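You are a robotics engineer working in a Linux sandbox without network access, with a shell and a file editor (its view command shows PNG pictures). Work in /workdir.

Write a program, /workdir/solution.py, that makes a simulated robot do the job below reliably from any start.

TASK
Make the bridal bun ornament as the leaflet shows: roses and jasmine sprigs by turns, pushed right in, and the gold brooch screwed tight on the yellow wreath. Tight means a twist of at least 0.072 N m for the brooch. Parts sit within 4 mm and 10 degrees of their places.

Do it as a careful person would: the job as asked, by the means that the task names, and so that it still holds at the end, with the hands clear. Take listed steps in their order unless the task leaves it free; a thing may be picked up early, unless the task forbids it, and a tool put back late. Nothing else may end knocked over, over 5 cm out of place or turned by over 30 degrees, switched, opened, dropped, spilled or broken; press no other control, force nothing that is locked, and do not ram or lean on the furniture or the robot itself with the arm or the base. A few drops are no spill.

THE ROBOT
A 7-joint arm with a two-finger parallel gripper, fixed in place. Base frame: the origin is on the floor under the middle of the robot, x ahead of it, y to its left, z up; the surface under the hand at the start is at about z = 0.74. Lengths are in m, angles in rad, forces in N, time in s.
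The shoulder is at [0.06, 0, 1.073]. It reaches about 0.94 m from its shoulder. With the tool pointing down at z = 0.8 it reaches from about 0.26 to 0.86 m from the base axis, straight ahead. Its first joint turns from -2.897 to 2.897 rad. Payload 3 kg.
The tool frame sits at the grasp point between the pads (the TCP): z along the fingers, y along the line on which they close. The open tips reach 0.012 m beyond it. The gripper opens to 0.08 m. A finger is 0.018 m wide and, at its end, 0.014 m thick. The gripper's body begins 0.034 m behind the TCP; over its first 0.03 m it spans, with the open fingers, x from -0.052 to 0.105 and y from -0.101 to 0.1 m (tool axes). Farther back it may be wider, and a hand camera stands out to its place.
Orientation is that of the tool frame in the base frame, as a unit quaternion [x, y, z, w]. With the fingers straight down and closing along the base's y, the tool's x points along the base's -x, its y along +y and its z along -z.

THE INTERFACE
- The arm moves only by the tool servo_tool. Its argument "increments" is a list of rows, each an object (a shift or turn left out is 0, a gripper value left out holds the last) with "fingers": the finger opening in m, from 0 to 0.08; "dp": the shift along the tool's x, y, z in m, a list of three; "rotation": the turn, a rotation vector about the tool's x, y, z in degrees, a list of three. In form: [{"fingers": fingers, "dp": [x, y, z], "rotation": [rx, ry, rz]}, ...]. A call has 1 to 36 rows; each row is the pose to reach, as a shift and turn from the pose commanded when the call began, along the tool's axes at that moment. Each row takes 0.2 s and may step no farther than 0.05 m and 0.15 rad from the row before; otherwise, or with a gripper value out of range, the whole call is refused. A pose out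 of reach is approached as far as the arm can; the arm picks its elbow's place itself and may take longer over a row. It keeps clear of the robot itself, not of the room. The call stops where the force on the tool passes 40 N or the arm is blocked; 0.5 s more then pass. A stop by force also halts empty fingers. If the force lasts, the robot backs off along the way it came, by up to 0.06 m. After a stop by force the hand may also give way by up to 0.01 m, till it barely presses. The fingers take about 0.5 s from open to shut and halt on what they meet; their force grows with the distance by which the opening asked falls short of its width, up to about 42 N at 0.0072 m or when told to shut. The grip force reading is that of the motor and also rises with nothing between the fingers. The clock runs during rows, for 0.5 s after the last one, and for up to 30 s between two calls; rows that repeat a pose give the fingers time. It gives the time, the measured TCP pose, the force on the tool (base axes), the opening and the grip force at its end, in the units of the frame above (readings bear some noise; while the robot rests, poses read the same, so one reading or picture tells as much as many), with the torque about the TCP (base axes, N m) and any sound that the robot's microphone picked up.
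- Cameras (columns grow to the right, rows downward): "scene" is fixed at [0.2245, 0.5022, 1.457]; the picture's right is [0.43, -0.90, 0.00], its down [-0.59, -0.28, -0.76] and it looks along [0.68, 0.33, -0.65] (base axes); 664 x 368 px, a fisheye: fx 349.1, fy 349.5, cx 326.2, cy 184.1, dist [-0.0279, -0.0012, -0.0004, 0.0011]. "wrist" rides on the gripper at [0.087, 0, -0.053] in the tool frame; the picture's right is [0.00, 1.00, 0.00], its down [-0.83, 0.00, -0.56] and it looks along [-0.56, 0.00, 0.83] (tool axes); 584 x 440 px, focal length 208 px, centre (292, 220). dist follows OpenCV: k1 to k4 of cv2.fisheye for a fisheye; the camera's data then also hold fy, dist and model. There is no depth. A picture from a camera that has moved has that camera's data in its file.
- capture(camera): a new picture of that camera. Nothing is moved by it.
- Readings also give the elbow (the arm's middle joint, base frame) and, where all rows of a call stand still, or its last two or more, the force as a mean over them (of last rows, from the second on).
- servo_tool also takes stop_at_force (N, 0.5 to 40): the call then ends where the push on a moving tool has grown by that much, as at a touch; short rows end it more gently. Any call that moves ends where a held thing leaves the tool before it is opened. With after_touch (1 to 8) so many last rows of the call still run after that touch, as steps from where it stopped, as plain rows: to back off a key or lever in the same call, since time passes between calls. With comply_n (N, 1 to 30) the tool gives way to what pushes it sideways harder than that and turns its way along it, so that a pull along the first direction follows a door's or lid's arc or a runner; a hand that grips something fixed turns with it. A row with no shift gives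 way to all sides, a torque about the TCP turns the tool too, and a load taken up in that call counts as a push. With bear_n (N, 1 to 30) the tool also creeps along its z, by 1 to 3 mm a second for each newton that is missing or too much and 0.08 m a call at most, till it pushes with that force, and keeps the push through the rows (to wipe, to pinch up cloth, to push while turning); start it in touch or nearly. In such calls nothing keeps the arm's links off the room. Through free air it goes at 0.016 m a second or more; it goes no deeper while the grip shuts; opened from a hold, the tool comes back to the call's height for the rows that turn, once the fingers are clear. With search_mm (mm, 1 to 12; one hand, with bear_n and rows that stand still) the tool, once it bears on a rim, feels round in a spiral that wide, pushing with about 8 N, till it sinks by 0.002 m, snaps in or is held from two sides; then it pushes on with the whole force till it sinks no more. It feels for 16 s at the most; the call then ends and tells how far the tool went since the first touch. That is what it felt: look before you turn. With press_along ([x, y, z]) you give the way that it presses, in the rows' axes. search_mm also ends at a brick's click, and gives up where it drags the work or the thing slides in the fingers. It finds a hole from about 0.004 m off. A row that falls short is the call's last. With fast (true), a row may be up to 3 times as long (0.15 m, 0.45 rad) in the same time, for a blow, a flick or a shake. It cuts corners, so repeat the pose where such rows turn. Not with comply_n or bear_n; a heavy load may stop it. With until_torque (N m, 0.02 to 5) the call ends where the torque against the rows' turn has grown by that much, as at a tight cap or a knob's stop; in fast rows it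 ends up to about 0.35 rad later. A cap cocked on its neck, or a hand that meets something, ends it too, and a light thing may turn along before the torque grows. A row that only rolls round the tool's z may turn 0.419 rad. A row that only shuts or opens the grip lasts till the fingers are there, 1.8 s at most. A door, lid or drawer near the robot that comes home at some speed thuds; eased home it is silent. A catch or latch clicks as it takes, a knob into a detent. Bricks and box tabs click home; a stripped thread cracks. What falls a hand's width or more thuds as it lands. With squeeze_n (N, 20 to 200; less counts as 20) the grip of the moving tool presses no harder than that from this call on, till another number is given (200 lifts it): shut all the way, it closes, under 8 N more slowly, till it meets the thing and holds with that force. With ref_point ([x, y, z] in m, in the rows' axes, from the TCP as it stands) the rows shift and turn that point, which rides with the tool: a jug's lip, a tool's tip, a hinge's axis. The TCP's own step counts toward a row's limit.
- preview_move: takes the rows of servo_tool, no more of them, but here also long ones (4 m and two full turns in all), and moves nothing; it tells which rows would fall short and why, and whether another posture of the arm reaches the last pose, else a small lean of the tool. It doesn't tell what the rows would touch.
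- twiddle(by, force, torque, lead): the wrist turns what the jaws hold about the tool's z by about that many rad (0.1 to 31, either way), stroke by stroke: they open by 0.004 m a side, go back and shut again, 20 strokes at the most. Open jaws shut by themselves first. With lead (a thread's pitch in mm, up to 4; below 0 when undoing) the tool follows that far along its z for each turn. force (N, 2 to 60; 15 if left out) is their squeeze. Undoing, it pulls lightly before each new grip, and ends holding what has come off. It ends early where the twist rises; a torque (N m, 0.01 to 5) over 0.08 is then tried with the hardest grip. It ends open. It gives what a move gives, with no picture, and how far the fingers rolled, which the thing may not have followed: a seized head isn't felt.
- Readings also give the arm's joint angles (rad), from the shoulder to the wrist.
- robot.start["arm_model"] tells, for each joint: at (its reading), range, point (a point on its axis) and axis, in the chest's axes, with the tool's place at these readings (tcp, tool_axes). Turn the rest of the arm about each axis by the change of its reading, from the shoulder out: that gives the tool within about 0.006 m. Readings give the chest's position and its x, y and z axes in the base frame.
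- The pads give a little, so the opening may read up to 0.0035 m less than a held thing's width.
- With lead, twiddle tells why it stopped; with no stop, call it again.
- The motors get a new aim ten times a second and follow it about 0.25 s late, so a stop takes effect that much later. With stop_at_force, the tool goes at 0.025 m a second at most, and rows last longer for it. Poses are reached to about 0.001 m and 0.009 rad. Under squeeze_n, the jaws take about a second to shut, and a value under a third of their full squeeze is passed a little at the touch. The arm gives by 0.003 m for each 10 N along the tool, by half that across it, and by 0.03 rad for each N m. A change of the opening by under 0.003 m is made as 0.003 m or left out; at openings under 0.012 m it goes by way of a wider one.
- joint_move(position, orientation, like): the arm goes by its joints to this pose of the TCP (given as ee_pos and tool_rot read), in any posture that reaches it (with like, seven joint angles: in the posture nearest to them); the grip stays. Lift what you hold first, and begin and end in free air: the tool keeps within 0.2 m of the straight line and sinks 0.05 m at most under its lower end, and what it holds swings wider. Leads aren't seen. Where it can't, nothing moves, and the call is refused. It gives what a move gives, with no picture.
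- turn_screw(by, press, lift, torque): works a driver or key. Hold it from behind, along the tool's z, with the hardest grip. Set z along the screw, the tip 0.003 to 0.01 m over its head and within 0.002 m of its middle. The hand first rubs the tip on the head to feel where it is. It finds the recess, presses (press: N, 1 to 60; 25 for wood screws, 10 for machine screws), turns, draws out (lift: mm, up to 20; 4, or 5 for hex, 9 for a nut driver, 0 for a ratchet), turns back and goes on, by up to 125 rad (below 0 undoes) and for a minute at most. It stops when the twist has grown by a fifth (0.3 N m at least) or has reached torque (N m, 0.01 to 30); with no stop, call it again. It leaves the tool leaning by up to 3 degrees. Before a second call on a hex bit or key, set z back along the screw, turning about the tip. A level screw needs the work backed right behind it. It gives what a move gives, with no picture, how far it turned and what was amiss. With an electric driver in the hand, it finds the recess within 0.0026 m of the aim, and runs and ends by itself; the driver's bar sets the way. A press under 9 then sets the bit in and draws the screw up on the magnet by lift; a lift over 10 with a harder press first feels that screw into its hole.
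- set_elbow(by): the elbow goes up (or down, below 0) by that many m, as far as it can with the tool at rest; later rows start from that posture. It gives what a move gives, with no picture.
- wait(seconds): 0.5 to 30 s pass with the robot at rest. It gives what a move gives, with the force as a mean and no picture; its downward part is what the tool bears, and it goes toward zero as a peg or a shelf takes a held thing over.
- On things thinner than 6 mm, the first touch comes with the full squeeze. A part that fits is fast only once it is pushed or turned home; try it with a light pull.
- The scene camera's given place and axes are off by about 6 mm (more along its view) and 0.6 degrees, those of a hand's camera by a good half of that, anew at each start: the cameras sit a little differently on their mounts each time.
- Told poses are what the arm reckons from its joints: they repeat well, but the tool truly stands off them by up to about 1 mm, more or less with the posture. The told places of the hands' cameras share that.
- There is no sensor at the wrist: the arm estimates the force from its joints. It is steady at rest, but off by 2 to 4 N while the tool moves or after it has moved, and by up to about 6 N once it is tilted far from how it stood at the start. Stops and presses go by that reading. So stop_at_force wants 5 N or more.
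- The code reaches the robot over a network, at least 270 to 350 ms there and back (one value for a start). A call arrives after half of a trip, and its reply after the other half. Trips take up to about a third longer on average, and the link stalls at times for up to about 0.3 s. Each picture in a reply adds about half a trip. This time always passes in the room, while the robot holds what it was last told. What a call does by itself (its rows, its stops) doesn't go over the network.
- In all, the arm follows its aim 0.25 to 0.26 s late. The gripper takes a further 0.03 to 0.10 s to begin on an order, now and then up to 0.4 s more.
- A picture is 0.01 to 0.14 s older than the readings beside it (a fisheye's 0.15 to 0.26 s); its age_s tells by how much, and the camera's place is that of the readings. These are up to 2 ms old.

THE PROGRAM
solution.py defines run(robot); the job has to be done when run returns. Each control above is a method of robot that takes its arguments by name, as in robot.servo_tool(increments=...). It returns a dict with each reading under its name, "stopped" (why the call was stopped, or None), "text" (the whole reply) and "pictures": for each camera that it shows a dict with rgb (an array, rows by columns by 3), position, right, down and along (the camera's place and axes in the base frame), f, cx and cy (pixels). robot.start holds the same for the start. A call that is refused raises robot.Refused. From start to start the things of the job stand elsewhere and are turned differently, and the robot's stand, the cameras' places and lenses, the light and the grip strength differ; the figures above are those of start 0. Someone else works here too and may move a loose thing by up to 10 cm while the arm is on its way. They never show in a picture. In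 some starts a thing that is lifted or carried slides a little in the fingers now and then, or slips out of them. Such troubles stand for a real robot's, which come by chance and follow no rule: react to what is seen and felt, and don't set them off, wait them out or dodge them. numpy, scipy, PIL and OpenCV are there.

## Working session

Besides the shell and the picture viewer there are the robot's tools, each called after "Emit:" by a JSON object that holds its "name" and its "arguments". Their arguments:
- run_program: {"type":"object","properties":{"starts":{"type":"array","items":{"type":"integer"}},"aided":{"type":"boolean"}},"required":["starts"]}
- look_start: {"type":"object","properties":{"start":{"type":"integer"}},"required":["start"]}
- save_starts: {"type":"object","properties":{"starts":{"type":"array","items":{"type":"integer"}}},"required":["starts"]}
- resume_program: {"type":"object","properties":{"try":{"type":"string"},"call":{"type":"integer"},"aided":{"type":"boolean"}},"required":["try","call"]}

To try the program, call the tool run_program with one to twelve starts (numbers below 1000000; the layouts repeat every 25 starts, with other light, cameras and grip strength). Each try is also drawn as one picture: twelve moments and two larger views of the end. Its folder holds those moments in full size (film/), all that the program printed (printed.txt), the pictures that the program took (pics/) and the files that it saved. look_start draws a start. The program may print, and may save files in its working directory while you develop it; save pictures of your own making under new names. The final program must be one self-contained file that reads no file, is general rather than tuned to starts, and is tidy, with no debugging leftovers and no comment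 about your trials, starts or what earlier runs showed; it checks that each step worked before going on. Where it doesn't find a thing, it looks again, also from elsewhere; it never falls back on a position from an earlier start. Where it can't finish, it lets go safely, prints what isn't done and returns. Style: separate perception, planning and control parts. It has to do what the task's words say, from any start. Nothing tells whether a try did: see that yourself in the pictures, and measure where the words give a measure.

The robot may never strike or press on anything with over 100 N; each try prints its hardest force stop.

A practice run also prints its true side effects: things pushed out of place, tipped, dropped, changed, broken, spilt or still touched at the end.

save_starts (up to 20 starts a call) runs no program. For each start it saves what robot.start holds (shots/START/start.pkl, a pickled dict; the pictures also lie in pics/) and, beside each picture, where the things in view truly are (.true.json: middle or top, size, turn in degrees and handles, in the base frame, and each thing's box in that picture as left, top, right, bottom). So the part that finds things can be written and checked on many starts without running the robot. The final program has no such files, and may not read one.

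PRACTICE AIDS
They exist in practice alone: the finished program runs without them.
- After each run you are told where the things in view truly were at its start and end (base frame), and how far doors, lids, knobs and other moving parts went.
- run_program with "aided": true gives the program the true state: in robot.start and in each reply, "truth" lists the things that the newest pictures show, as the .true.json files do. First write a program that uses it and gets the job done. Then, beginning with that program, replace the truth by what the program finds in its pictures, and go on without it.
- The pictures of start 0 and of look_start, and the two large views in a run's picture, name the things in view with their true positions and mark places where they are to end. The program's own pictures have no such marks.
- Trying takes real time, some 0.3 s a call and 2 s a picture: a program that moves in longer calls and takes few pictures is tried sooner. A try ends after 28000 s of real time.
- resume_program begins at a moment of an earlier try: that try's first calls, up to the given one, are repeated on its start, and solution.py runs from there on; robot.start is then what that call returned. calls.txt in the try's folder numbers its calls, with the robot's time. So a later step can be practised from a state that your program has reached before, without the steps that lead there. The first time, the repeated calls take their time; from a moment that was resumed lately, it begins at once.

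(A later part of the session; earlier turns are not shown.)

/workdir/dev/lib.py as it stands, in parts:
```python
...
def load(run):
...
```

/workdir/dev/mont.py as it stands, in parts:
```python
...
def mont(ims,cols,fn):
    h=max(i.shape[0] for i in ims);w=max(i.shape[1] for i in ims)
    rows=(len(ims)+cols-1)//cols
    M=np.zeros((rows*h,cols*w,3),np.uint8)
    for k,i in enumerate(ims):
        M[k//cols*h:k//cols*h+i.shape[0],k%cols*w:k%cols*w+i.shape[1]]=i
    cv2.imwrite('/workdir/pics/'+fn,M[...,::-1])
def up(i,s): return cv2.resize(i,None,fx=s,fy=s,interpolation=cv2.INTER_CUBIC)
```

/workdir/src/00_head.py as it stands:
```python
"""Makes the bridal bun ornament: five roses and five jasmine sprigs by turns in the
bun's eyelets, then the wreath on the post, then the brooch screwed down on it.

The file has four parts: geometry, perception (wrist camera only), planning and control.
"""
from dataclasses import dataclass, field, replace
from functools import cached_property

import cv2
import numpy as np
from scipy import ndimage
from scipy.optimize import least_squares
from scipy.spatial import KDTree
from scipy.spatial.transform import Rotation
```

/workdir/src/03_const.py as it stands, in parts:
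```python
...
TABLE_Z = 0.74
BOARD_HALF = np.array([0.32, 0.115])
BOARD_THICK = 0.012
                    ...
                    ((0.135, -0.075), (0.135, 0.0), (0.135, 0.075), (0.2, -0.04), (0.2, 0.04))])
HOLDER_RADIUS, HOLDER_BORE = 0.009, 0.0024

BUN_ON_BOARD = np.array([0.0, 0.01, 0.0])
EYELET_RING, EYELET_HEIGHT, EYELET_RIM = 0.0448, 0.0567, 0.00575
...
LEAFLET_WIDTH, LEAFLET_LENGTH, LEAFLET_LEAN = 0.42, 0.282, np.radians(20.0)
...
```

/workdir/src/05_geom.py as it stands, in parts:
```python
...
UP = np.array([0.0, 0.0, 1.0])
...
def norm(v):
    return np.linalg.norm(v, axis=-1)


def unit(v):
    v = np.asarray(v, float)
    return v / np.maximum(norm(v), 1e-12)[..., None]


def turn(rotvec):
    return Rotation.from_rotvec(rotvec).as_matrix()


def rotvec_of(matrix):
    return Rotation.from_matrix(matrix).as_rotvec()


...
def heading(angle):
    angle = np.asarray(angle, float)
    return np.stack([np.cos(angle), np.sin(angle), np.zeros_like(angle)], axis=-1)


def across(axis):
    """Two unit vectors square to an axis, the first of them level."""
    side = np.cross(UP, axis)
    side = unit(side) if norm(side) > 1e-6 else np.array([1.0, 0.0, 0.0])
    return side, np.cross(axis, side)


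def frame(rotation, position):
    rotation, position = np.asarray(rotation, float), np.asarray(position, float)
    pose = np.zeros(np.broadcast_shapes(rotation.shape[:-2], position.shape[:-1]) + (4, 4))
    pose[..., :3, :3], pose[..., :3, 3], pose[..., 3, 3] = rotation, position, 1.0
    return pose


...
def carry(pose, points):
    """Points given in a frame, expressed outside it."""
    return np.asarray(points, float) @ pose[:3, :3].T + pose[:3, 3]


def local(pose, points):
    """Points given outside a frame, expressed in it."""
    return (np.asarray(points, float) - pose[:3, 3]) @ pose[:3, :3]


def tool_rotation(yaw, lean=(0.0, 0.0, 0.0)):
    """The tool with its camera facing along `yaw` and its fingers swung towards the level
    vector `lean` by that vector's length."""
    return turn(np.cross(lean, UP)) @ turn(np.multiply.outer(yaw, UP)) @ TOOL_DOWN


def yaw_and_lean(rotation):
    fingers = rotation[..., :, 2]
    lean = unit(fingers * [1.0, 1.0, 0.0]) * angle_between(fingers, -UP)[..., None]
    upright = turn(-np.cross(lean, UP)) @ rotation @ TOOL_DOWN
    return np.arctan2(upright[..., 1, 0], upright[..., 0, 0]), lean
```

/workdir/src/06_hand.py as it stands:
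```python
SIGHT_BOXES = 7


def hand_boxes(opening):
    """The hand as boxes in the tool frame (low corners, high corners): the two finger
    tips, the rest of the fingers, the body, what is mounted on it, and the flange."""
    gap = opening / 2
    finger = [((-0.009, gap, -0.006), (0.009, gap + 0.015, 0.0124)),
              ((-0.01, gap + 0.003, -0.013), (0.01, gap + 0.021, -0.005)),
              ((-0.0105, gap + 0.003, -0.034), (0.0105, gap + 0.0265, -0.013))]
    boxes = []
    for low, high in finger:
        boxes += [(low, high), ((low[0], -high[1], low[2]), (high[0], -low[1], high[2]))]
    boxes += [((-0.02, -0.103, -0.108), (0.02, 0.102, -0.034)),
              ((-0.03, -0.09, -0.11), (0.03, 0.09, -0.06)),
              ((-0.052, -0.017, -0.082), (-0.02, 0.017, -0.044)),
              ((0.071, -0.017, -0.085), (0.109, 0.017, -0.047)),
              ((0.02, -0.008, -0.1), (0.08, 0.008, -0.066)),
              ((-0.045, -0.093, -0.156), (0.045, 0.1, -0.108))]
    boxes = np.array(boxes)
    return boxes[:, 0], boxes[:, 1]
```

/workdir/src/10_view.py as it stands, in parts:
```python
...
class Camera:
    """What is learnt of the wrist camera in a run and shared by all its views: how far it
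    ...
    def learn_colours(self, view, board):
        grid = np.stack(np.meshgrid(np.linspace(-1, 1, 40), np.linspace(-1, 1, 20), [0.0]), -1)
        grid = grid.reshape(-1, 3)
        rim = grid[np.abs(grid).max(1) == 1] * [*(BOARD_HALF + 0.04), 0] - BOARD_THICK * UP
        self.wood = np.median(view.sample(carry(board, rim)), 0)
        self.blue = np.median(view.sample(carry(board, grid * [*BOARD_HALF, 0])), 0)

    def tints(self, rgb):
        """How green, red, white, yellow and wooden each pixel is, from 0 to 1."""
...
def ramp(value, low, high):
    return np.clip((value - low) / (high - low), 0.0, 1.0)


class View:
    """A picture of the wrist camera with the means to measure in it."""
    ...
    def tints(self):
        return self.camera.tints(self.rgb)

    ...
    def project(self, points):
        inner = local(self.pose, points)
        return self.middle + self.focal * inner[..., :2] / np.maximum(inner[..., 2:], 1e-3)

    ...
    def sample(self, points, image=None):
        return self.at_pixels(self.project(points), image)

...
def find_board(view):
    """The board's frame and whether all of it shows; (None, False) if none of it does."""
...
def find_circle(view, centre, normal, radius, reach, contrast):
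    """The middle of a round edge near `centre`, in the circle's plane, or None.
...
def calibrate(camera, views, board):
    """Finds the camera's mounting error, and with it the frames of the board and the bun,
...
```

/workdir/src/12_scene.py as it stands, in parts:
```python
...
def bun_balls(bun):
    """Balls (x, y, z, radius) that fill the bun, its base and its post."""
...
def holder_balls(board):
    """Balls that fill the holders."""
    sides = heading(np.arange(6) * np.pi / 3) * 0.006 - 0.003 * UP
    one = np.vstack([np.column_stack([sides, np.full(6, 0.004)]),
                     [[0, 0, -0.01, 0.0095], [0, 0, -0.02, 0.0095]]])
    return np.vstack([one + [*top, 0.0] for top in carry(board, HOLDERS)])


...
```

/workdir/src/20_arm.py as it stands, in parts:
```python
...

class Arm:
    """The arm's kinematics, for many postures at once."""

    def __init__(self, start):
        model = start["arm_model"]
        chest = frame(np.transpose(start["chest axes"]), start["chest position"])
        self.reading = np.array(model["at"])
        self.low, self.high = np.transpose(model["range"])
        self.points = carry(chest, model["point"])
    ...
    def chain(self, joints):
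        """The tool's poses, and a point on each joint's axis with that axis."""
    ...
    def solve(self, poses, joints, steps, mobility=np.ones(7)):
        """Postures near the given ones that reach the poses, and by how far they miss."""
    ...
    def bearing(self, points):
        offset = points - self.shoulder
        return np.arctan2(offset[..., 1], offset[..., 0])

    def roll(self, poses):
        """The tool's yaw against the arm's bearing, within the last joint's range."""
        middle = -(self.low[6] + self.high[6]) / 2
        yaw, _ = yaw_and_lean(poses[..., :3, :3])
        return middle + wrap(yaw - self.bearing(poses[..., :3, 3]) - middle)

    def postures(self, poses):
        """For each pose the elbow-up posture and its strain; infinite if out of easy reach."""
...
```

```bash
cd /workdir && cat dev/lib.py dev/mont.py dev/base.py dev/surv.py dev/t1.py an.py
```

```text
import glob,pickle,sys,json,time
sys.path.insert(0,'/workdir/dev')
for _f in sorted(glob.glob('/workdir/src/*.py')): exec(compile(open(_f).read(),_f,'exec'))
from mont import *
np.set_printoptions(precision=4,suppress=True,linewidth=170)
def load(run):
    L=pickle.load(open(f'/workdir/runs/{run}/log.pkl','rb'));m=Camera();V=[]
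    for t,o in L:
        p=o['pictures']['wrist']
        if 'last' in o:
            l=o['last'];tool=frame(Rotation.from_quat(l['tool_rot']).as_matrix(),l['ee_pos']);w=l['grip_width']
        else:
            c=frame(np.column_stack([p['right'],p['down'],p['along']]),p['position'])
            tool=c@np.linalg.inv(frame(np.column_stack([[0,1,0],[-.828,0,-.561],[-.561,0,.828]]),[0.086,0.001,-0.055]));w=0.08
        v=View(p,m,tool,w);v.tag=t;v.truth=o.get('truth');V.append(v)
    return V,m
import cv2,numpy as np
def mont(ims,cols,fn):
    h=max(i.shape[0] for i in ims);w=max(i.shape[1] for i in ims)
    rows=(len(ims)+cols-1)//cols
    M=np.zeros((rows*h,cols*w,3),np.uint8)
    for k,i in enumerate(ims):
        M[k//cols*h:k//cols*h+i.shape[0],k%cols*w:k%cols*w+i.shape[1]]=i
    cv2.imwrite('/workdir/pics/'+fn,M[...,::-1])
def up(i,s): return cv2.resize(i,None,fx=s,fy=s,interpolation=cv2.INTER_CUBIC)
import numpy as np, pickle, time
from scipy.spatial.transform import Rotation as Rot
def unit(v):
    v=np.asarray(v,float); return v/np.linalg.norm(v)
CAMP=np.array([0.087,0,-0.053]); CAMA=unit([-0.56,0,0.83])
class A:
    def __init__(s,robot):
        s.r=robot; s.last=robot.start
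        s.p=np.array(s.last['ee_pos']); s.R=Rot.from_quat(s.last['tool_rot']).as_matrix(); s.log=[]
    def sync(s):
        s.p=np.array(s.last['ee_pos']); s.R=Rot.from_quat(s.last['tool_rot']).as_matrix()
    def move(s,p,R=None,fingers=None,step=0.04,rstep=0.13,hold=0,**kw):
        R=s.R if R is None else R
        p=np.array(p,float)
        while True:
            dp=s.R.T@(p-s.p); rv=Rot.from_matrix(s.R.T@R).as_rotvec()
            n=max(1,int(np.ceil(max(np.linalg.norm(dp)/step,np.linalg.norm(rv)/rstep))))
            m=min(n,36-hold)
            rows=[{'dp':(dp*k/n).tolist(),'rotation':np.degrees(rv*k/n).tolist()} for k in list(range(1,m+1))+[m]*hold]
            if fingers is not None:
                for r in rows: r['fingers']=fingers
            s.last=s.r.servo_tool(increments=rows,**kw)
            s.p=s.p+s.R@dp*m/n; s.R=s.R@Rot.from_rotvec(rv*m/n).as_matrix()
            e=np.array(s.last['ee_pos'])-s.p
            if s.last['stopped'] or np.linalg.norm(e)>0.004:
                print('STOP',s.last['stopped'],e, s.last['text']); s.sync(); return s.last
            if m==n: return s.last
    def shot(s,tag,cam='wrist'):
        o=s.r.capture(camera=cam); s.log.append((tag,o)); return o
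    def save(s):
        pickle.dump(s.log,open('log.pkl','wb'))
def tool(az,tilt):
    # camera looks toward azimuth az; tilt>0: fingers point toward az
    return Rot.from_euler('z',az,degrees=True).as_matrix()@Rot.from_euler('y',-tilt,degrees=True).as_matrix()@np.diag([-1,1,-1.])
def view(target,az,tilt,d,up=0):
    R=tool(az,tilt)
    a=Rot.from_euler('y',up,degrees=True).apply(CAMA)
    return np.array(target)-R@(CAMP+a*d),R
exec(open('/workdir/src/00_head.py').read());exec(open('/workdir/src/05_geom.py').read())
exec(open('/workdir/dev/base.py').read().replace('def unit','def unit0'))
def run(robot):
    a=A(robot)
    T={t['name']:t for t in robot.start['truth']}
    w=np.array(T['crown wreath']['centre']);d=np.array(T['brooch']['centre'])-w
    B=w+d*276/545;B[2]=0.752;ex=unit([1,-1,0]);ey=unit([1,1,0])
    J=[]
    def go(cam,yaw,lean):
        R=tool_rotation(np.radians(yaw),np.radians(lean)*unit((cam-[0.06,0,0])*[1,1,0]))
        p=cam-R@CAMP
        q0=a.last['joint angles'];T0=frame(a.R,a.p)
        a.move(p,R)
        J.append((q0,T0,frame(a.R,a.p),a.last['joint angles']))
    def shot(tag):
        o=a.shot(tag);o['last']={k:v for k,v in a.last.items() if k not in('truth','pictures')}
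    go(B-0.12*ey+0.36*UP,110,15)
    go(B-0.03*ey+0.38*UP,222,25);shot('over')
    for x in (-0.26,0,0.26):
        c=B+x*ex+0.01*ey+0.29*UP
        az=np.degrees(np.arctan2(c[1],c[0]-0.06))
        go(c,min(225,az+198),22);shot('surv')
    bun=B+0.01*ey
    go(bun+0.21*UP+0.02*ex,225,30);shot('bun')
    go(bun+0.22*UP+0.06*ex-0.01*ey,140,15);shot('bun')
    go(bun+0.23*UP-0.08*ey,50,5);shot('bun')
    go(bun+0.22*UP-0.06*ex-0.02*ey,-35,15);shot('bun')
    pickle.dump(J,open('J.pkl','wb'))
    a.save()
exec(open('/workdir/dev/lib.py').read())
def draw(v,parts,s=1):
    im=up(v.rgb.astype(np.uint8),s) if s>1 else v.rgb.astype(np.uint8).copy()
    for p in parts:
        for t,pts,n in outline_of(v,p):
            for u in (v.project(pts)+.5)*s-.5: cv2.circle(im,(int(round(u[0])),int(round(u[1]))),0 if s<3 else 1,(255,255,0),-1)
    return im
def match(p,truth):
    c=p.at(-0.016);t=min([t for t in truth if t['name'].startswith(p.kind)],key=lambda t:norm(c-t['centre']))
    return (c-t['centre'])*1000,np.degrees(angle_between(p.axis,UP))-t['tilt'],t['tilt']
if __name__=='__main__':
  ims=[]
  for run in sys.argv[1:]:
    V,m=load(run);t0=time.time()
    board,whole=find_board(V[0]);m.learn_colours(V[0],board)
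    board,bun=calibrate(m,V,board);t1=time.time()
    B=survey_bench(V,board,bun);t2=time.time()
    tr={ (t['name'],tuple(t['centre'])):t for v in V for t in v.truth if 'centre' in t}.values()
    lf=[t for t in tr if 'leaflet' in t['name']]
    print(run,np.round(B.edges,3),'leaf',local(B.leaflet,lf[0]['centre']),np.degrees(np.arctan2(B.leaflet[1,0],B.leaflet[0,0]))-lf[0]['yaw'],len(B.clutter))
    P=[]
    for kind in('rose','jasmine'):
        for p in find_pins(V,B,kind):
            e,dt,tt=match(p,tr)
            print(f' {kind[0]}{tt}[e{norm(e):.1f} {dt:.0f}]',end='');P.append(p)
        print()
    pickle.dump((vars(B),[vars(p) for p in P]),open(f'/workdir/runs/{run}/world.pkl','wb'))
    
    ims.append(draw(V[0],P));ims.append(np.uint8(255*np.stack([V[0].tints[k] for k in('red','green','white')],-1)));ims.append(np.uint8(255*np.stack([V[0].tints[k] for k in('wood','yellow','yellow')],-1)))
  mont([i[:320] for i in ims[:9]],3,'m1.png')
import json,numpy as np,pickle,cv2
def truth(i):
    T={}
    for c in('scene','wrist'):
        for t in json.load(open(f'shots/{i}/pics/000_{c}.true.json'))['things']:
            T[(t['name'],tuple(t.get('centre',t.get('top',[0]))))]=t
    return list(T.values())
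if __name__=='__main__':
  for i in list(range(27))+[50]:
    T=truth(i)
    w=[t for t in T if t['name']=='crown wreath'][0];br=[t for t in T if t['name']=='brooch'][0]
    d=np.array(br['centre'])-w['centre'];y=np.arctan2(d[1],d[0]);R=np.array([[np.cos(y),np.sin(y)],[-np.sin(y),np.cos(y)]])
    c=np.array(w['centre'])+d*276/545
    s=f"{i} {c[:2].round(3)} {np.degrees(y):.1f} L{np.linalg.norm(d):.3f}| "
    for t in T:
        p=R@(np.array(t['centre'][:2])-c[:2])
        if t['name'][:2] in('cr','br'): continue
        if 'leaf' in t['name']: print(t)
        s+=f"{t['name'][0]}({p[0]*1000:.0f},{p[1]*1000:.0f},{t['centre'][2]*1000-740:.0f},t{t['tilt']}"+(f",y{t['yaw']:.0f}" if t['name'][:2] not in('ro','ja') else '')+") "
    print(s)
  s=pickle.load(open('shots/7/start.pkl','rb'))
  cv2.imwrite('pics/leaf.png',cv2.resize(s['pictures']['scene']['rgb'][:190,250:610,::-1],None,fx=4,fy=4,interpolation=cv2.INTER_CUBIC))
```

```bash
cd /workdir && python an.py | grep -v "^{" | head -25 | sed 's/ L0.54[0-9]//' | cut -c1-420; ls pics runs/008_start0 runs/008_start0/pics | head -60
```

```text
0 [0.372 0.544] -44.9| r(5,-145,26,t180) j(134,-1,40,t0) r(-246,-79,25,t90) j(-196,142,9,t72) r(-321,-66,17,t59) j(-237,107,25,t90) r(282,-64,25,t90) j(111,-75,38,t180) r(-301,100,25,t90) j(228,-89,25,t90) b(-1,10,53,t0,y-45) b(-0,-0,19,t0,y-45) 
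1 [0.408 0.509] -45.1| r(382,67,13,t90) j(119,-24,25,t90) r(-207,92,38,t180) j(-36,181,26,t180) r(-40,-147,26,t180) j(-232,74,25,t90) r(138,-126,16,t54) j(79,-154,9,t72) r(37,-130,9,t71) j(213,-73,25,t90) 
2 [0.408 0.579] -45.0| r(324,23,16,t54) j(199,-1,25,t90) r(20,-182,9,t72) j(-123,115,25,t90) r(-110,52,25,t90) j(-168,27,25,t90) r(180,-185,13,t90) j(117,-128,26,t180) r(-42,112,25,t90) j(223,-78,25,t90) 
3 [0.372 0.615] -45.0| r(81,-149,13,t90) j(134,0,40,t0) r(-150,148,13,t90) j(-122,45,25,t90) r(-42,-102,25,t90) j(-194,97,25,t90) r(274,-83,25,t90) j(137,-111,17,t59) r(69,120,16,t54) j(219,-115,25,t90) 
4 [0.443 0.544] -44.9| r(275,-84,25,t90) j(150,-38,25,t90) r(-17,-103,25,t90) j(-119,93,25,t90) r(-387,-20,24,t138) j(-224,112,17,t59) r(285,61,25,t90) j(197,-55,25,t90) r(122,-157,9,t72) j(163,-167,26,t180) b(-1,10,53,t0,y-45) b(-0,-0,19,t0,y-45) 
5 [0.372 0.544] -44.9| r(-117,163,9,t72) j(202,4,25,t90) r(-396,-116,24,t138) j(-41,135,9,t71) r(-120,-195,24,t138) j(-258,169,9,t72) r(282,-95,25,t90) j(229,-149,26,t180) r(-266,-126,24,t138) j(219,-105,25,t90) 
6 [0.443 0.544] -44.9| r(307,72,25,t90) j(104,-20,25,t90) r(-51,-146,24,t138) j(-168,96,25,t90) r(-239,-73,25,t90) j(-217,40,25,t90) r(-148,-52,25,t90) j(149,-158,26,t180) r(14,-120,16,t54) j(253,-95,25,t90) b(-1,10,53,t0,y-45) b(-0,-0,19,t0,y-45) 
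7 [0.408 0.509] -45.1| r(-26,-139,22,t123) j(134,1,40,t0) r(15,-138,24,t138) j(-196,137,26,t180) r(146,-139,9,t71) j(-224,99,25,t90) r(403,9,26,t180) j(145,-93,25,t90) r(-392,-72,9,t72) j(191,-141,12,t86) 
8 [0.408 0.579] -45.0| r(297,-95,25,t90) j(152,-40,25,t90) r(-64,160,13,t90) j(-164,168,9,t72) r(-166,-175,24,t138) j(-238,64,25,t90) r(-165,-17,25,t90) j(194,-137,24,t138) r(-113,21,25,t90) j(225,-100,21,t71) b(-1,10,53,t0,y-45) b(-1,-0,19,t0,y-45) 
9 [0.408 0.438] -45.1| r(299,-93,25,t90) j(98,25,25,t90) r(-355,5,24,t138) j(-169,173,9,t72) r(-190,-146,26,t180) j(-201,40,40,t0) r(126,-67,40,t1) j(100,-144,9,t72) r(-154,106,25,t90) j(228,-68,25,t90) b(-1,10,53,t0,y-45) b(-1,-0,19,t0,y-45) 
10 [0.372 0.544] -44.9| r(129,-106,25,t90) j(117,-29,25,t90) r(-133,-119,25,t90) j(-161,42,25,t90) r(50,-130,26,t180) j(-236,99,25,t90) r(-87,105,25,t90) j(186,-97,25,t90) r(-368,10,13,t90) j(231,-51,25,t90) 
11 [0.372 0.544] -44.9| r(260,45,25,t90) j(134,-1,40,t0) r(-215,-98,25,t90) j(-147,20,25,t90) r(-280,79,25,t90) j(-183,107,38,t180) r(-37,124,14,t91) j(134,-75,40,t0) r(-27,-146,9,t72) j(170,-113,17,t59) b(-1,10,53,t0,y-45) b(-0,-0,19,t0,y-45) b(-28,255,133,t0,y-45) 
12 [0.408 0.509] -45.1| r(21,-151,9,t72) j(180,-99,25,t90) r(-318,49,17,t59) j(-111,51,25,t90) r(-174,37,25,t90) j(-249,84,38,t180) r(115,-101,36,t138) j(98,-174,26,t180) r(-181,-113,25,t90) j(209,27,25,t90) b(-1,10,53,t0,y-45) b(-1,-0,19,t0,y-45) 
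13 [0.443 0.473] -44.9| r(318,36,25,t90) j(183,-54,25,t90) r(-173,91,25,t90) j(-123,69,25,t90) r(78,111,17,t59) j(-228,93,25,t90) r(26,-95,25,t90) j(106,-145,26,t180) r(15,-167,9,t72) j(205,-170,9,t72) b(-1,10,53,t0,y-45) b(-1,0,19,t0,y-45) 
14 [0.337 0.579] -44.9| r(93,-156,24,t138) j(109,-8,25,t90) r(90,-97,25,t90) j(-111,55,25,t90) r(-238,147,26,t180) j(-229,73,25,t90) r(-58,77,38,t180) j(206,-143,26,t180) r(-196,-75,25,t90) j(210,9,25,t90) b(-1,10,53,t0,y-45) b(-1,0,19,t0,y-45) 
15 [0.408 0.579] -45.0| r(204,-140,26,t180) j(96,74,25,t90) r(-317,-68,25,t90) j(-158,114,25,t90) r(-8,-168,13,t90) j(-238,122,16,t53) r(83,-87,25,t90) j(134,-75,40,t0) r(6,-187,24,t138) j(207,-89,25,t90) b(-1,10,53,t0,y-45) 
16 [0.443 0.473] -44.9| r(191,105,25,t90) j(114,21,25,t90) r(16,135,9,t72) j(-137,112,17,t59) r(95,161,13,t90) j(-204,170,16,t99) r(-183,-95,25,t90) j(179,-112,17,t59) r(-220,-76,25,t90) j(227,-81,25,t90) 
17 [0.302 0.615] -45.1| r(273,95,25,t90) j(116,-55,25,t90) r(-108,-79,38,t180) j(-136,75,40,t0) r(-211,-56,36,t138) j(-213,71,25,t90) r(246,-49,25,t90) j(99,-111,25,t90) r(-388,-86,26,t180) j(176,-75,25,t90) b(-1,10,53,t0,y-45) b(-1,-0,19,t0,y-45) 
18 [0.372 0.544] -44.9| r(89,-138,26,t180) j(134,-1,40,t0) r(-284,95,25,t90) j(-65,110,17,t59) r(38,-107,25,t90) j(-132,97,25,t90) r(-9,-128,16,t54) j(100,-75,25,t90) r(-358,17,26,t180) j(241,-62,25,t90) b(-1,10,53,t0,y-45) b(-0,-0,19,t0,y-45) 
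19 [0.337 0.579] -44.9| r(183,109,25,t90) j(134,-1,40,t0) r(-203,-23,25,t90) j(-159,57,25,t90) r(-140,-183,13,t90) j(-211,82,25,t90) r(-118,-23,25,t90) j(78,-177,26,t180) r(-5,-123,24,t139) j(241,-171,9,t72) 
20 [0.443 0.544] -44.9| r(221,169,13,t90) j(125,14,25,t90) r(-26,167,23,t132) j(-135,53,25,t90) r(111,55,25,t90) j(-235,98,25,t90) r(4,-99,25,t90) j(152,-141,26,t180) r(-186,-111,25,t90) j(202,-100,25,t90) b(-1,10,53,t0,y-45) b(-0,-0,19,t0,y-45) 
21 [0.408 0.509] -45.1| r(292,66,25,t90) j(164,-30,25,t90) r(-57,-104,25,t90) j(-186,160,24,t138) r(-16,-146,24,t138) j(-218,156,12,t84) r(111,100,25,t90) j(107,-147,26,t180) r(-279,-135,24,t138) j(222,-9,25,t90) 
22 [0.479 0.579] -45.0| r(116,-81,25,t90) j(130,-11,40,t2) r(-160,73,25,t90) j(-102,66,25,t90) r(-109,-113,17,t59) j(-214,71,25,t90) r(303,57,25,t90) j(96,-151,26,t180) r(-226,-83,25,t90) j(199,-40,40,t0) 
23 [0.337 0.579] -44.9| r(35,-85,25,t90) j(134,-1,40,t0) r(-78,-87,25,t90) j(-161,102,25,t90) r(-12,-106,25,t90) j(-213,70,25,t90) r(285,107,25,t90) j(163,-160,24,t138) r(-103,99,21,t72) j(205,-82,25,t90) b(-1,10,53,t0,y-45) 
24 [0.443 0.544] -44.9| r(262,-100,25,t90) j(99,13,25,t90) r(-266,134,26,t180) j(-82,119,25,t90) r(181,-101,25,t90) j(-213,80,25,t90) r(5,-143,26,t180) j(216,-135,24,t139) r(-317,-44,17,t59) j(222,-15,25,t90) 
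pics:
leaf.png
m1.png
m2.png
scenes.png
wrists.png

runs/008_start0:
J.pkl
cal.pkl
calls.txt
film
film.png
log.pkl
pics
printed.txt
solution.py
world.pkl

runs/008_start0/pics:
000_scene.json
000_scene.png
000_wrist.json
000_wrist.png
004_wrist.json
004_wrist.png
006_wrist.json
006_wrist.png
009_wrist.json
009_wrist.png
011_wrist.json
011_wrist.png
014_wrist.json
014_wrist.png
016_wrist.json
016_wrist.png
019_wrist.json
019_wrist.png
021_wrist.json
021_wrist.png
```

View /workdir/start0/pics/000_wrist.png

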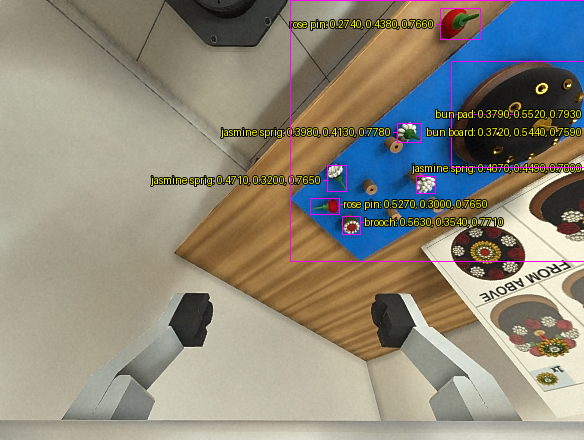

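View /workdir/pics/leaf.png

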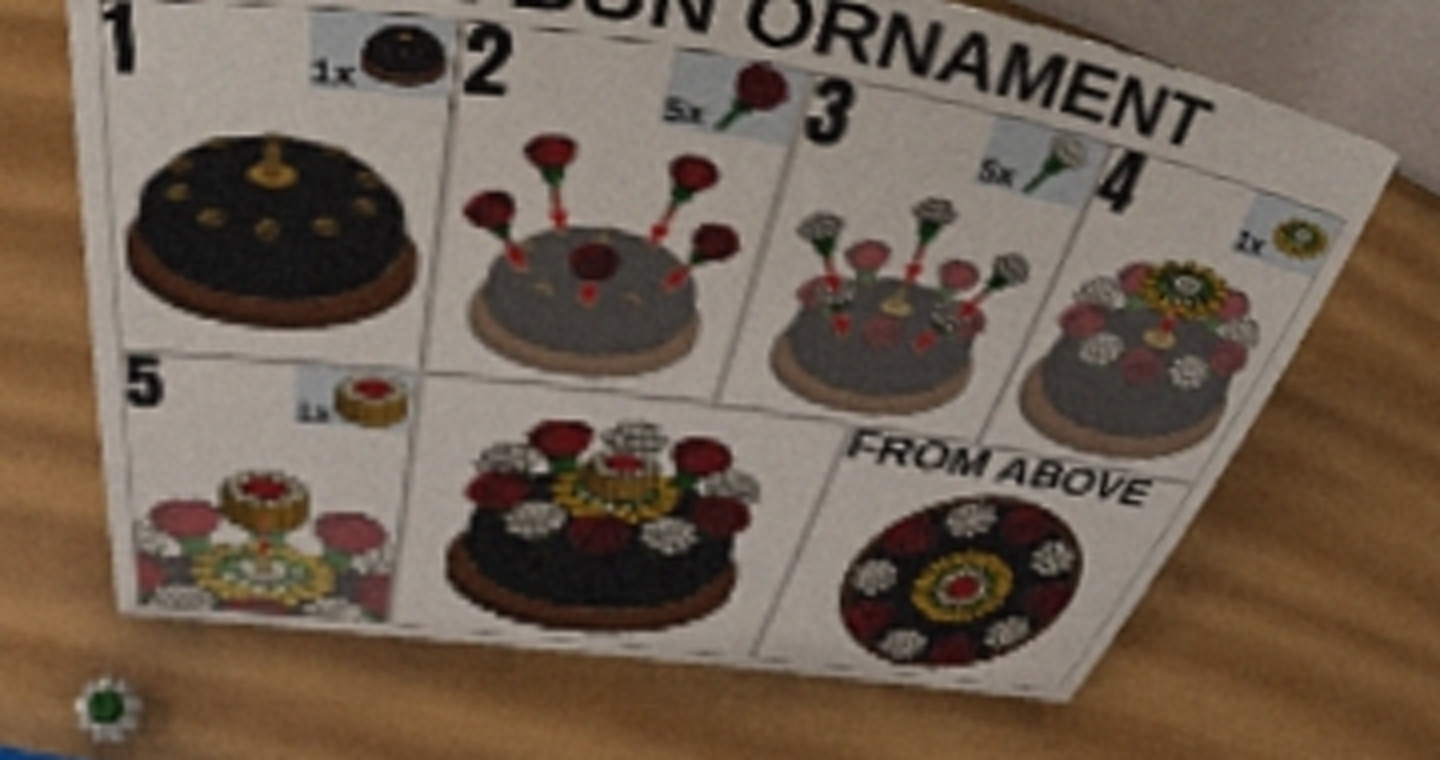

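```bash
cd /workdir && cat > /tmp/v.py <<'E'
exec(open('/workdir/dev/lib.py').read())
V,m=load('004_start0')
print([(i,v.tag) for i,v in enumerate(V)])
ims=[]
for i,name in((9,'brooch'),(10,'brooch'),(19,'crown wreath'),(20,'crown wreath')):
    v=V[i];t=[t for t in v.truth if t['name']==name][0];print(t)
    u=v.project(np.array(t['centre'])).astype(int)
    ims.append(up(np.uint8(v.rgb[max(0,u[1]-60):u[1]+60,u[0]-70:u[0]+70]),4))
mont(ims,2,'m1.png')
E
python /tmp/v.py
```

```text
[(0, 'over'), (1, 'bun'), (2, 'bun'), (3, 'bun'), (4, 'bun'), (5, 'bun'), (6, 'bun'), (7, 'bun'), (8, 'leaf'), (9, 'brooch'), (10, 'brooch'), (11, 'rose'), (12, 'rose'), (13, 'jas'), (14, 'jas'), (15, 'jasup'), (16, 'jasup'), (17, 'roseinv'), (18, 'roseinv'), (19, 'wreath'), (20, 'wreath')]
{'name': 'brooch', 'centre': [0.563, 0.354, 0.771], 'size': [0.032, 0.032, 0.019], 'yaw': 135.0, 'tilt': 0, 'foot_top_z': [0.762, 0.781]}
{'name': 'brooch', 'centre': [0.563, 0.354, 0.771], 'size': [0.032, 0.032, 0.019], 'yaw': 135.0, 'tilt': 0, 'foot_top_z': [0.762, 0.781]}
{'name': 'crown wreath', 'centre': [0.177, 0.739, 0.768], 'size': [0.057, 0.057, 0.012], 'yaw': -45.0, 'tilt': 0, 'foot_top_z': [0.762, 0.773]}
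{'name': 'crown wreath', 'centre': [0.177, 0.739, 0.768], 'size': [0.057, 0.057, 0.012], 'yaw': -45.0, 'tilt': 0, 'foot_top_z': [0.762, 0.773]}
```

View /workdir/pics/m1.png

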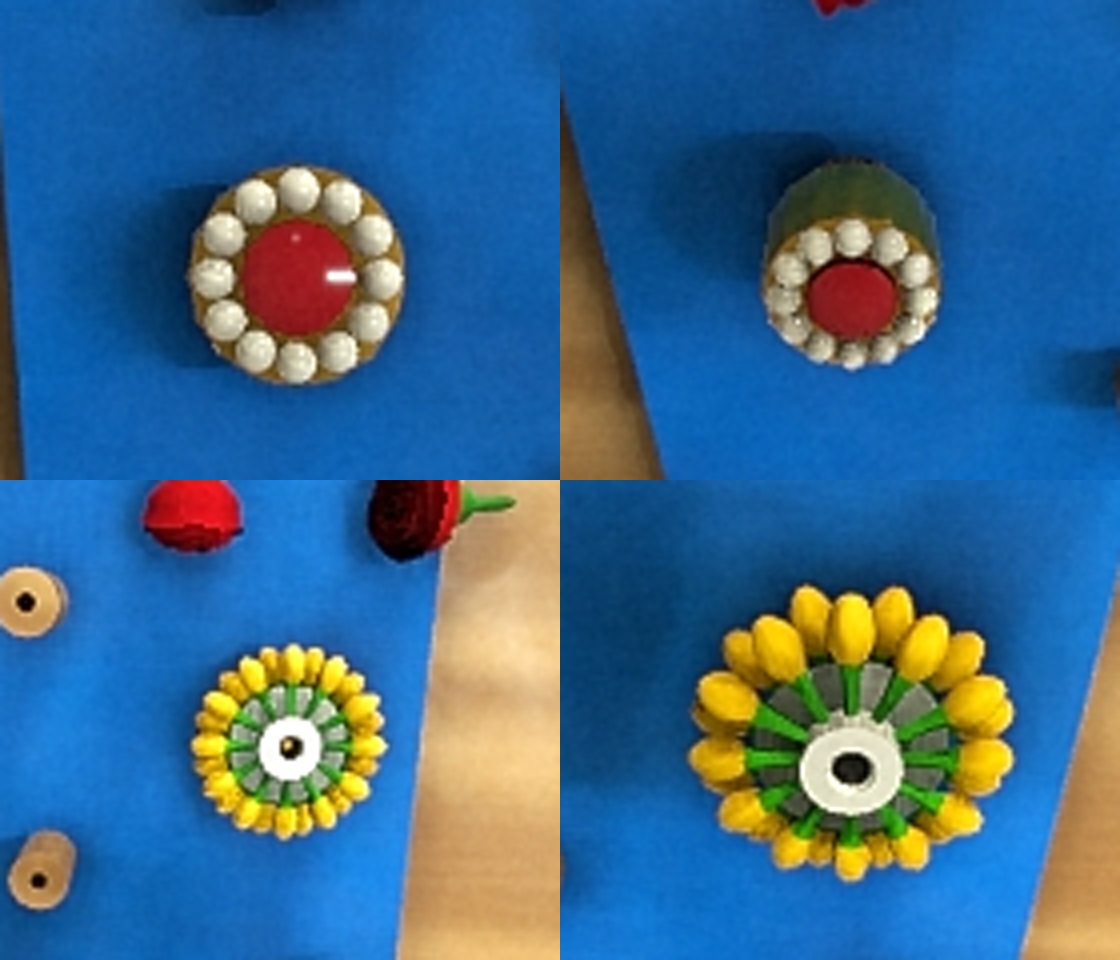

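```bash
cd /workdir && cat > src/22_route.py <<'E'


def part_balls(part):
    """Balls (x, y, z, radius) that fill a part."""
    first, second = across(part.axis)
    return np.array([[*(part.at(place) + spread * (np.cos(angle) * first + np.sin(angle) * second)),
                      radius]
                     for place, spread, radius, count in BULK[part.kind]
                     for angle in np.arange(count) * 2 * np.pi / count])


def box_gap(points, low, high):
    """The distance from points to a box, below zero inside it."""
    beyond = [np.maximum(low[k] - points[..., k], points[..., k] - high[k]) for k in range(3)]
    outside = np.sqrt(sum(np.maximum(length, 0) ** 2 for length in beyond))
    return outside + np.minimum(np.maximum(np.maximum(beyond[0], beyond[1]), beyond[2]), 0)


@lru_cache(maxsize=None)
def padded_hand(opening):
    """The hand's boxes, all but the fingers with some room to spare, and points on their edges."""
    low, high = hand_boxes(opening)
    spare = np.where(np.arange(len(low)) < FINGER_BOXES, 0.0, 0.002)[:, None]
    low, high, points = low - spare, high + spare, []
    for first, last, extra in zip(low, high, spare):
        counts = np.ceil((last - first) / (0.02 if extra else 0.008)).astype(int) + 1
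        grid = np.stack(np.meshgrid(*map(np.linspace, first, last, counts)), -1).reshape(-1, 3)
        points.append(grid[(np.isclose(grid, first) | np.isclose(grid, last)).sum(1) > 1])
    return np.float32(low), np.float32(high), np.float32(np.vstack(points))


@dataclass
class Obstacles:
    """What the robot keeps clear of: slabs (frame, low corner, high corner) and balls."""
    slabs: list
    balls: np.ndarray = field(default_factory=lambda: np.zeros((0, 4)))

    def gap(self, points):
        """The distance from each point to the nearest obstacle."""
        gaps = np.min([box_gap(local(pose, points), low, high) for pose, low, high in self.slabs], 0)
        apart = cdist(points.reshape(-1, 3), self.balls[:, :3]) - self.balls[:, 3]
        return np.minimum(gaps, apart.min(1, initial=1.0).reshape(gaps.shape))

    def hand_gap(self, poses, opening, held=None):
        """The distance from the hand, and the part in it, to the nearest obstacle at each pose."""
        low, high, points = padded_hand(round(opening, 3))
        gaps = np.full(len(poses), FAR)
        for pose, first, last in self.slabs:
            inner = np.float32(np.linalg.inv(pose) @ poses)
            near = np.flatnonzero(box_gap(inner[:, :3, 3], first, last) < 0.2 + FAR)
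            placed = points @ inner[near, :3, :3].swapaxes(1, 2) + inner[near, None, :3, 3]
            gaps[near] = np.minimum(gaps[near], box_gap(placed, first, last).min(1))
        centres = np.float32((self.balls[:, :3] - poses[:, None, :3, 3]) @ poses[:, :3, :3])
        which, ball = np.nonzero(box_gap(centres, low.min(0), high.max(0)) - self.balls[:, 3]
                                 < np.where(gaps > 0, gaps, -1.0)[:, None])
        centres = centres[which, ball]
        apart = np.min([box_gap(centres, first, last) for first, last in zip(low, high)], 0)
        np.minimum.at(gaps, which, apart - self.balls[ball, 3])
        if held is not None:
            balls = part_balls(held)
            placed = balls[:, :3] @ poses[:, :3, :3].swapaxes(1, 2) + poses[:, None, :3, 3]
            gaps = np.minimum(gaps, (self.gap(placed) - balls[:, 3]).min(1))
        return gaps

    def arm_gap(self, arm, joints):
        centres, radii = arm.balls(joints)
        return (self.gap(centres) - radii).min(1)


def unknown_room():
    """Before the bench is mapped, everything up to the leaflet's height counts as taken."""
    return Obstacles([(np.eye(4), (-9, -9, -9), (9, 9, TABLE_Z + LEAFLET_LENGTH))])


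def obstacles_at(bench, parts=()):
    left, right, _ = bench.edges
    face = bench.leaflet @ frame(turn([-LEAFLET_LEAN, 0, 0]), [0, 0, 0])
    half = LEAFLET_WIDTH / 2 + 0.025
    slabs = [(bench.board, (-9, -9, -9), (9, 9, -BOARD_THICK)),
             (bench.board, (*-BOARD_HALF, -9), (*BOARD_HALF, 0)),
             (face, (-half, -0.003, -9), (half, 0.2, LEAFLET_LENGTH + 0.01)),
             (bench.board, (right - 0.02, -9, -9), (9, 9, 9)),
             (bench.board, (-9, -0.25, -9), (left, 9, 9)),
             (bench.board, (-9, 0.45, -9), (9, 9, 9))]
    balls = [bun_balls(bench.bun), holder_balls(bench.board), *map(part_balls, parts)]
    balls += [[[*(spot + height * UP), 0.02]] for spot in bench.clutter for height in (0.02, 0.05)]
    balls += [[[*spot, 0.012]] for spot in carry(bench.board, STANDS)]
    return Obstacles(slabs, np.vstack(balls))


def pose_states(arm, poses):
    """Poses as (x, y, z, yaw, lean x, lean y, 0); the yaw runs as the last joint can turn."""
    _, lean = yaw_and_lean(poses[:, :3, :3])
    return np.column_stack([poses[:, :3, 3], arm.bearing(poses[:, :3, 3]) + arm.roll(poses), lean])


def state_poses(states):
    return frame(tool_rotation(states[:, 3], states[:, 4:]), states[:, :3])


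def strides(poses):
    """The shifts and the turns between successive poses."""
    turns = rotvec_of(poses[1:, :3, :3] @ poses[:-1, :3, :3].swapaxes(1, 2))
    return norm(np.diff(poses[:, :3, 3], axis=0)), norm(turns)


def resample(states, steps):
    """States along a path whose legs take the given numbers of steps."""
    clock = np.concatenate([[0.0], np.cumsum(steps + 1e-6)])
    ticks = np.linspace(0, clock[-1], int(np.ceil(clock[-1])) + 1)
    return np.column_stack([np.interp(ticks, clock, column) for column in states.T])


def detours(start, goal, home):
    """Paths between two states, the shortest first: straight, or rising, drawing in towards
    `home` and setting the tool upright on the way."""
    paths = [np.array([start, goal])]
    for rise, draw, lean in product((0, 0.03, 0.06, 0.1, 0.16, 0.24), (0, 0.07, 0.15), (1, 0.3)):
        ends = np.array([start, goal])
        ends[:, 2] = np.maximum(ends[:, 2], min(ends[:, 2].max() + rise, CRUISE_Z))
        ends[:, :2] += draw * unit(home[:2] - ends[:, :2])
        ends[:, 4:] *= lean
        paths.append(np.array([start, *ends, goal]))
    return sorted(paths, key=lambda path: norm(np.diff(path, axis=0) * STATE_SCALE).sum())


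def track(arm, joints, poses, obstacles):
    """The posture in which the arm ends when it follows the poses; None if it can't, or
    if it would touch something."""
    trail = [np.asarray(joints, float)]
    for pose in poses:
        reached, miss = arm.solve(pose[None], trail[-1][None], 2)
        room = np.minimum(reached - arm.low, arm.high - reached)
        was = np.minimum(trail[0] - arm.low, arm.high - trail[0])
        if miss[0] > 0.002 or np.any(room < np.minimum(0.06, was - 0.01)):
            return None
        trail.append(reached[0])
    gaps = obstacles.arm_gap(arm, np.array(trail))
    return trail[-1] if gaps.min() > min(0.006, gaps[0] - 0.002) else None


def plan_route(arm, joints, start, goal, obstacles, opening, held=None):
    """The rows of a free way from pose to pose, slower where it is narrow, and the posture
    at its end; None if there is no such way."""
    for path in detours(*pose_states(arm, np.array([start, goal])), arm.shoulder):
        states = resample(path, norm(np.diff(path, axis=0) * STATE_SCALE) / 0.008)
        poses = state_poses(states)
        gaps = obstacles.hand_gap(poses, opening, held)
        eased = 0.001 * np.arange(-1, len(gaps) - 1)
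        if np.any(gaps < np.minimum(ROUTE_ROOM, np.minimum(gaps[0] + eased, gaps[-1] + eased[::-1]))):
            continue
        shifts, turns = strides(poses)
        pace = np.clip(np.minimum(gaps[1:], gaps[:-1]) / FAR, 0.25, 1.0)
        rows = state_poses(resample(states, np.maximum(shifts / 0.042, turns / 0.135) / pace))[1:]
        posture = track(arm, joints, rows, obstacles)
        if posture is not None:
            return rows, posture
    return None


def pose_costs(arm, obstacles, poses, opening, held=None, room=(0.001, 0.006)):
    """What speaks against each pose: tight room for the hand or a strained arm. Infinite
    if the room is under `room[0]`; room beyond `room[1]` gains nothing."""
    gaps = obstacles.hand_gap(poses, opening, held)
    costs = np.where(gaps > room[0], 2.0 * ramp(-gaps, -room[1], -room[0]) ** 2, np.inf)
    free = np.flatnonzero(np.isfinite(costs))
    if len(free):
        joints, strain = arm.postures(poses[free])
        costs[free] += np.where(obstacles.arm_gap(arm, joints) > 0.012, strain, np.inf)
    return costs


def ranked(costs):
    """The indices of the finite costs, the lowest first."""
    return np.argsort(costs)[:np.isfinite(costs).sum()]


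def vantages(arm, obstacles, target, eye, yaw, opening, held=None):
    """Poses that show the target from about the wished eye and yaw, the best first."""
    span = norm(eye - target)
    inward = unit((arm.shoulder - eye) * [1, 1, 0])
    eyes = [eye + span * (draw * inward + rise * UP)
            for draw in (0, 0.2, 0.45) for rise in (0, 0.25, 0.6)]
    options = list(product(eyes, np.radians(np.arange(-180, 180, 15)), np.radians([-30, -15, 0, 20])))
    eyes, swings, tips = map(np.array, zip(*options))
    rotations = tool_rotation(yaw + swings, -tips[:, None] * heading(yaw + swings))
    poses = frame(rotations, eyes - rotations @ CAMERA_ON_TOOL)
    sight = ((target - eyes)[:, None] @ rotations)[:, 0]
    off_middle = np.hypot(np.arctan2(-sight[:, 0], sight[:, 2]) - CLEAR_SIGHT,
                          0.6 * np.arcsin(unit(sight)[:, 1]))
    costs = 4 * norm(eyes - eye) / span + 1.5 * np.abs(swings) + 5 * off_middle ** 2
    fit = np.flatnonzero(off_middle < np.radians(24))
    costs = costs[fit] + 0.5 * pose_costs(arm, obstacles, poses[fit], opening, held, (0.015, 0.03))
    return poses[fit][ranked(costs)]
E
cat > src/30_rig.py <<'E'


# =============================================================================
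# Control
# =============================================================================

class Setback(Exception):
    """A step did not work out; the job looks again and tries anew."""


class Rig:
    """The robot's moves and readings."""

    def __init__(self, robot):
        self.robot, self.arm, self.camera = robot, Arm(robot.start), Camera()
        self.held = None
        self.note(robot.start)

    def note(self, reply):
        self.pose = frame(Rotation.from_quat(reply["tool_rot"]).as_matrix(), reply["ee_pos"])
        self.joints = np.array(reply["joint angles"])
        self.opening = float(reply["grip_width"])
        self.force = np.array(reply["force"])
        self.reply = reply

    def view(self, reply=None):
        reply = reply or self.robot.capture(camera="wrist")
        return View(reply["pictures"]["wrist"], self.camera, self.pose, self.opening)

    def follow(self, poses, fingers=None, **options):
        """Runs the poses as rows; tells whether it got through without a stop."""
        for first in range(0, len(poses), MAX_ROWS):
            steps = np.linalg.inv(self.pose) @ poses[first:first + MAX_ROWS]
            steps = np.concatenate([line(np.eye(4), steps[0], 0.048), steps[1:]])
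            rows = [{"dp": step[:3, 3].tolist(),
                     "rotation": np.degrees(rotvec_of(step[:3, :3])).tolist(),
                     **({} if fingers is None else {"fingers": float(fingers)})} for step in steps]
            self.note(self.robot.servo_tool(increments=rows, **options))
            aim = poses[min(first + MAX_ROWS, len(poses)) - 1]
            if self.reply["stopped"] or not self.is_at(aim, 0.015):
                return False
        return True

    def is_at(self, pose, within):
        shift, swing = strides(np.array([self.pose, pose]))
        return shift[0] < within and swing[0] < within / 0.1

    def slide(self, pose, step=0.012, **options):
        """Goes straight to a pose, by `step` a row."""
        return self.follow(line(self.pose, pose, step), **options)

    def set_fingers(self, opening, **options):
        self.note(self.robot.servo_tool(increments=[{"fingers": float(opening)}], **options))

    def raise_elbow(self):
        """Brings the elbow back up if it has drifted to the side."""
        best, _ = self.arm.postures(self.pose[None])
        heights = self.arm.chain(np.array([best[0], self.joints]))[1][:, 3, 2]
        if heights[0] - heights[1] > 0.015:
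            self.note(self.robot.set_elbow(by=float(heights[0] - heights[1])))

    def travel(self, goals, obstacles, opening=None):
        """Goes through free air to the first of the goals that there is a way to, and tells
        which that is. A goal is a series of poses: the arm stops at the first one, in a
        posture from which it can go on to the others."""
        self.raise_elbow()
        widest = self.opening if opening is None else max(opening, self.opening)
        for index, goal in enumerate(goals[:6]):
            route = plan_route(self.arm, self.joints, self.pose, goal[0], obstacles, widest, self.held)
            if route is not None and track(self.arm, route[1], goal, obstacles) is not None:
                if not (self.follow(route[0], opening) and self.is_at(goal[0], 0.004)):
                    raise Setback("the arm was held up on its way")
                return index
        raise Setback("there is no free way")
E
python - <<'E'
import re
p='/workdir/src/00_head.py';s=open(p).read()
s=s.replace("from functools import cached_property\n","from functools import cached_property, lru_cache\nfrom itertools import product\n").replace("from scipy.spatial import KDTree\n","from scipy.spatial import KDTree\nfrom scipy.spatial.distance import cdist\n")
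open(p,'w').write(s)
p='/workdir/src/06_hand.py';s=open(p).read()
s=s.replace("SIGHT_BOXES = 7\n","CAMERA_ON_TOOL = np.array([0.087, 0.0, -0.053])\nFINGER_BOXES, SIGHT_BOXES = 6, 7\n")
open(p,'w').write(s)
p='/workdir/src/05_geom.py';s=open(p).read()
s=s.replace('''def tool_rotation(''','''def line(start, end, step):
    """The poses on the straight way to a pose, at most `step` apart, the start left out."""
    shift, swing = end[:3, 3] - start[:3, 3], rotvec_of(end[:3, :3] @ start[:3, :3].T)
    count = int(max(norm(shift), norm(swing) / 3) / step) + 1
    shares = np.arange(1, count + 1)[:, None] / count
    return frame(turn(shares * swing) @ start[:3, :3], start[:3, 3] + shares * shift)


def tool_rotation(''')
open(p,'w').write(s)
p='/workdir/src/03_const.py';s=open(p).read()
s=s.replace("HOLDER_RADIUS, HOLDER_BORE = 0.009, 0.0024\n","HOLDER_RADIUS, HOLDER_BORE = 0.009, 0.0024\nSTANDS = np.array([(-0.275, 0.0, 0.008), (0.27, 0.0, 0.008)])\n")
s+='''
# Rings of balls that fill each kind of part: (place, the ring's radius, the balls' radius, count).
PIN_BULK = ((0.0, 0.0038, 0.0102, 6), (-0.014, 0.0, 0.0065, 1), (-0.022, 0.0, 0.003, 1),
            (-0.028, 0.0, 0.003, 1), (-0.034, 0.0, 0.003, 1), (-0.04, 0.0, 0.002, 1))
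BULK = {"rose": PIN_BULK, "jasmine": PIN_BULK,
        "wreath": ((-0.008, 0.023, 0.0065, 16), (-0.008, 0.013, 0.005, 10), (-0.005, 0.004, 0.006, 6)),
        "brooch": ((-0.009, 0.007, 0.0105, 8),)}
'''
open(p,'w').write(s)
p='/workdir/src/20_arm.py';s=open(p).read()
s=s.replace('''class Arm:''','''FAR, ROUTE_ROOM, CRUISE_Z = 0.04, 0.014, 1.1
STATE_SCALE = np.array([1.0, 1.0, 1.0, 0.15, 0.15, 0.15, 0.0])
CLEAR_SIGHT = np.radians(20.0)


class Arm:''')
open(p,'w').write(s)
p='/workdir/src/30_rig.py';s=open(p).read()
s=s.replace('''class Setback(''','''MAX_ROWS = 34


class Setback(''')
open(p,'w').write(s)
E
cat > /tmp/v.py <<'E'
exec(open('/workdir/dev/lib.py').read())
V,m=load('004_start0')
board,whole=find_board(V[0]);m.learn_colours(V[0],board)
board,bun=calibrate(m,V[:8]+[V[19]],board);print(m.correction,board)
def tri(vs,pts):
    A=0;b=0
    for v,p in zip(vs,pts):
        d=unit(p-v.eye);M=np.eye(3)-np.outer(d,d);A=A+M;b=b+M@v.eye
    return np.linalg.solve(A,b)
ims=[]
for ids,c,rs,con in(((9,10),[0.563,0.354,0.781],(0.007,0.0075,0.008,0.0085),(0.5,-1,0)),((19,20),[0.177,0.739,0.773],(0.008,0.0085,0.009),(.3,.3,.3)),((19,20),[0.177,0.739,0.773],(0.003,0.0035),(-.3,-.3,-.3))):
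    c=np.array(c)
    for r in rs:
        P=[find_circle(V[i],c,UP,r,0.004,con) for i in ids]
        if all(p is not None for p in P):
            c2=tri([V[i] for i in ids],P);print(r,local(board,c2))
    for i in ids:
        g=np.stack(np.meshgrid(np.arange(-.032,.032,.0002),np.arange(-.032,.032,.0002),[0.]),-1)[:,:,0]+c2
        im=np.uint8(V[i].sample(g)).copy()
        for r in (5,10,15,20,25,30): cv2.circle(im,(160,160),r*5,(255,0,255),1)
        ims.append(im);ims.append(np.uint8(255*np.stack([V[i].sample(g,V[i].tints[k]) for k in('red','yellow','white')],-1)))
mont(ims[:8],4,'m1.png')
E
python /tmp/v.py
```

```text
[[ 1.      0.0053  0.0013 -0.0015]
 [-0.0053  1.     -0.0005 -0.0062]
 [-0.0013  0.0004  1.      0.0019]
 [ 0.      0.      0.      1.    ]] [[ 0.7066  0.7077  0.      0.3713]
 [-0.7077  0.7066  0.      0.5447]
 [ 0.      0.      1.      0.7518]
 [ 0.      0.      0.      1.    ]]
0.0075 [0.2706 0.0004 0.0273]
0.008 [0.2706 0.0004 0.0273]
0.0085 [0.2705 0.0005 0.0273]
0.0085 [-0.2747 -0.0001  0.0216]
0.009 [-0.2747 -0.0001  0.0216]
0.003 [-0.2749 -0.0003  0.0207]
0.0035 [-0.2749 -0.0003  0.0207]
```

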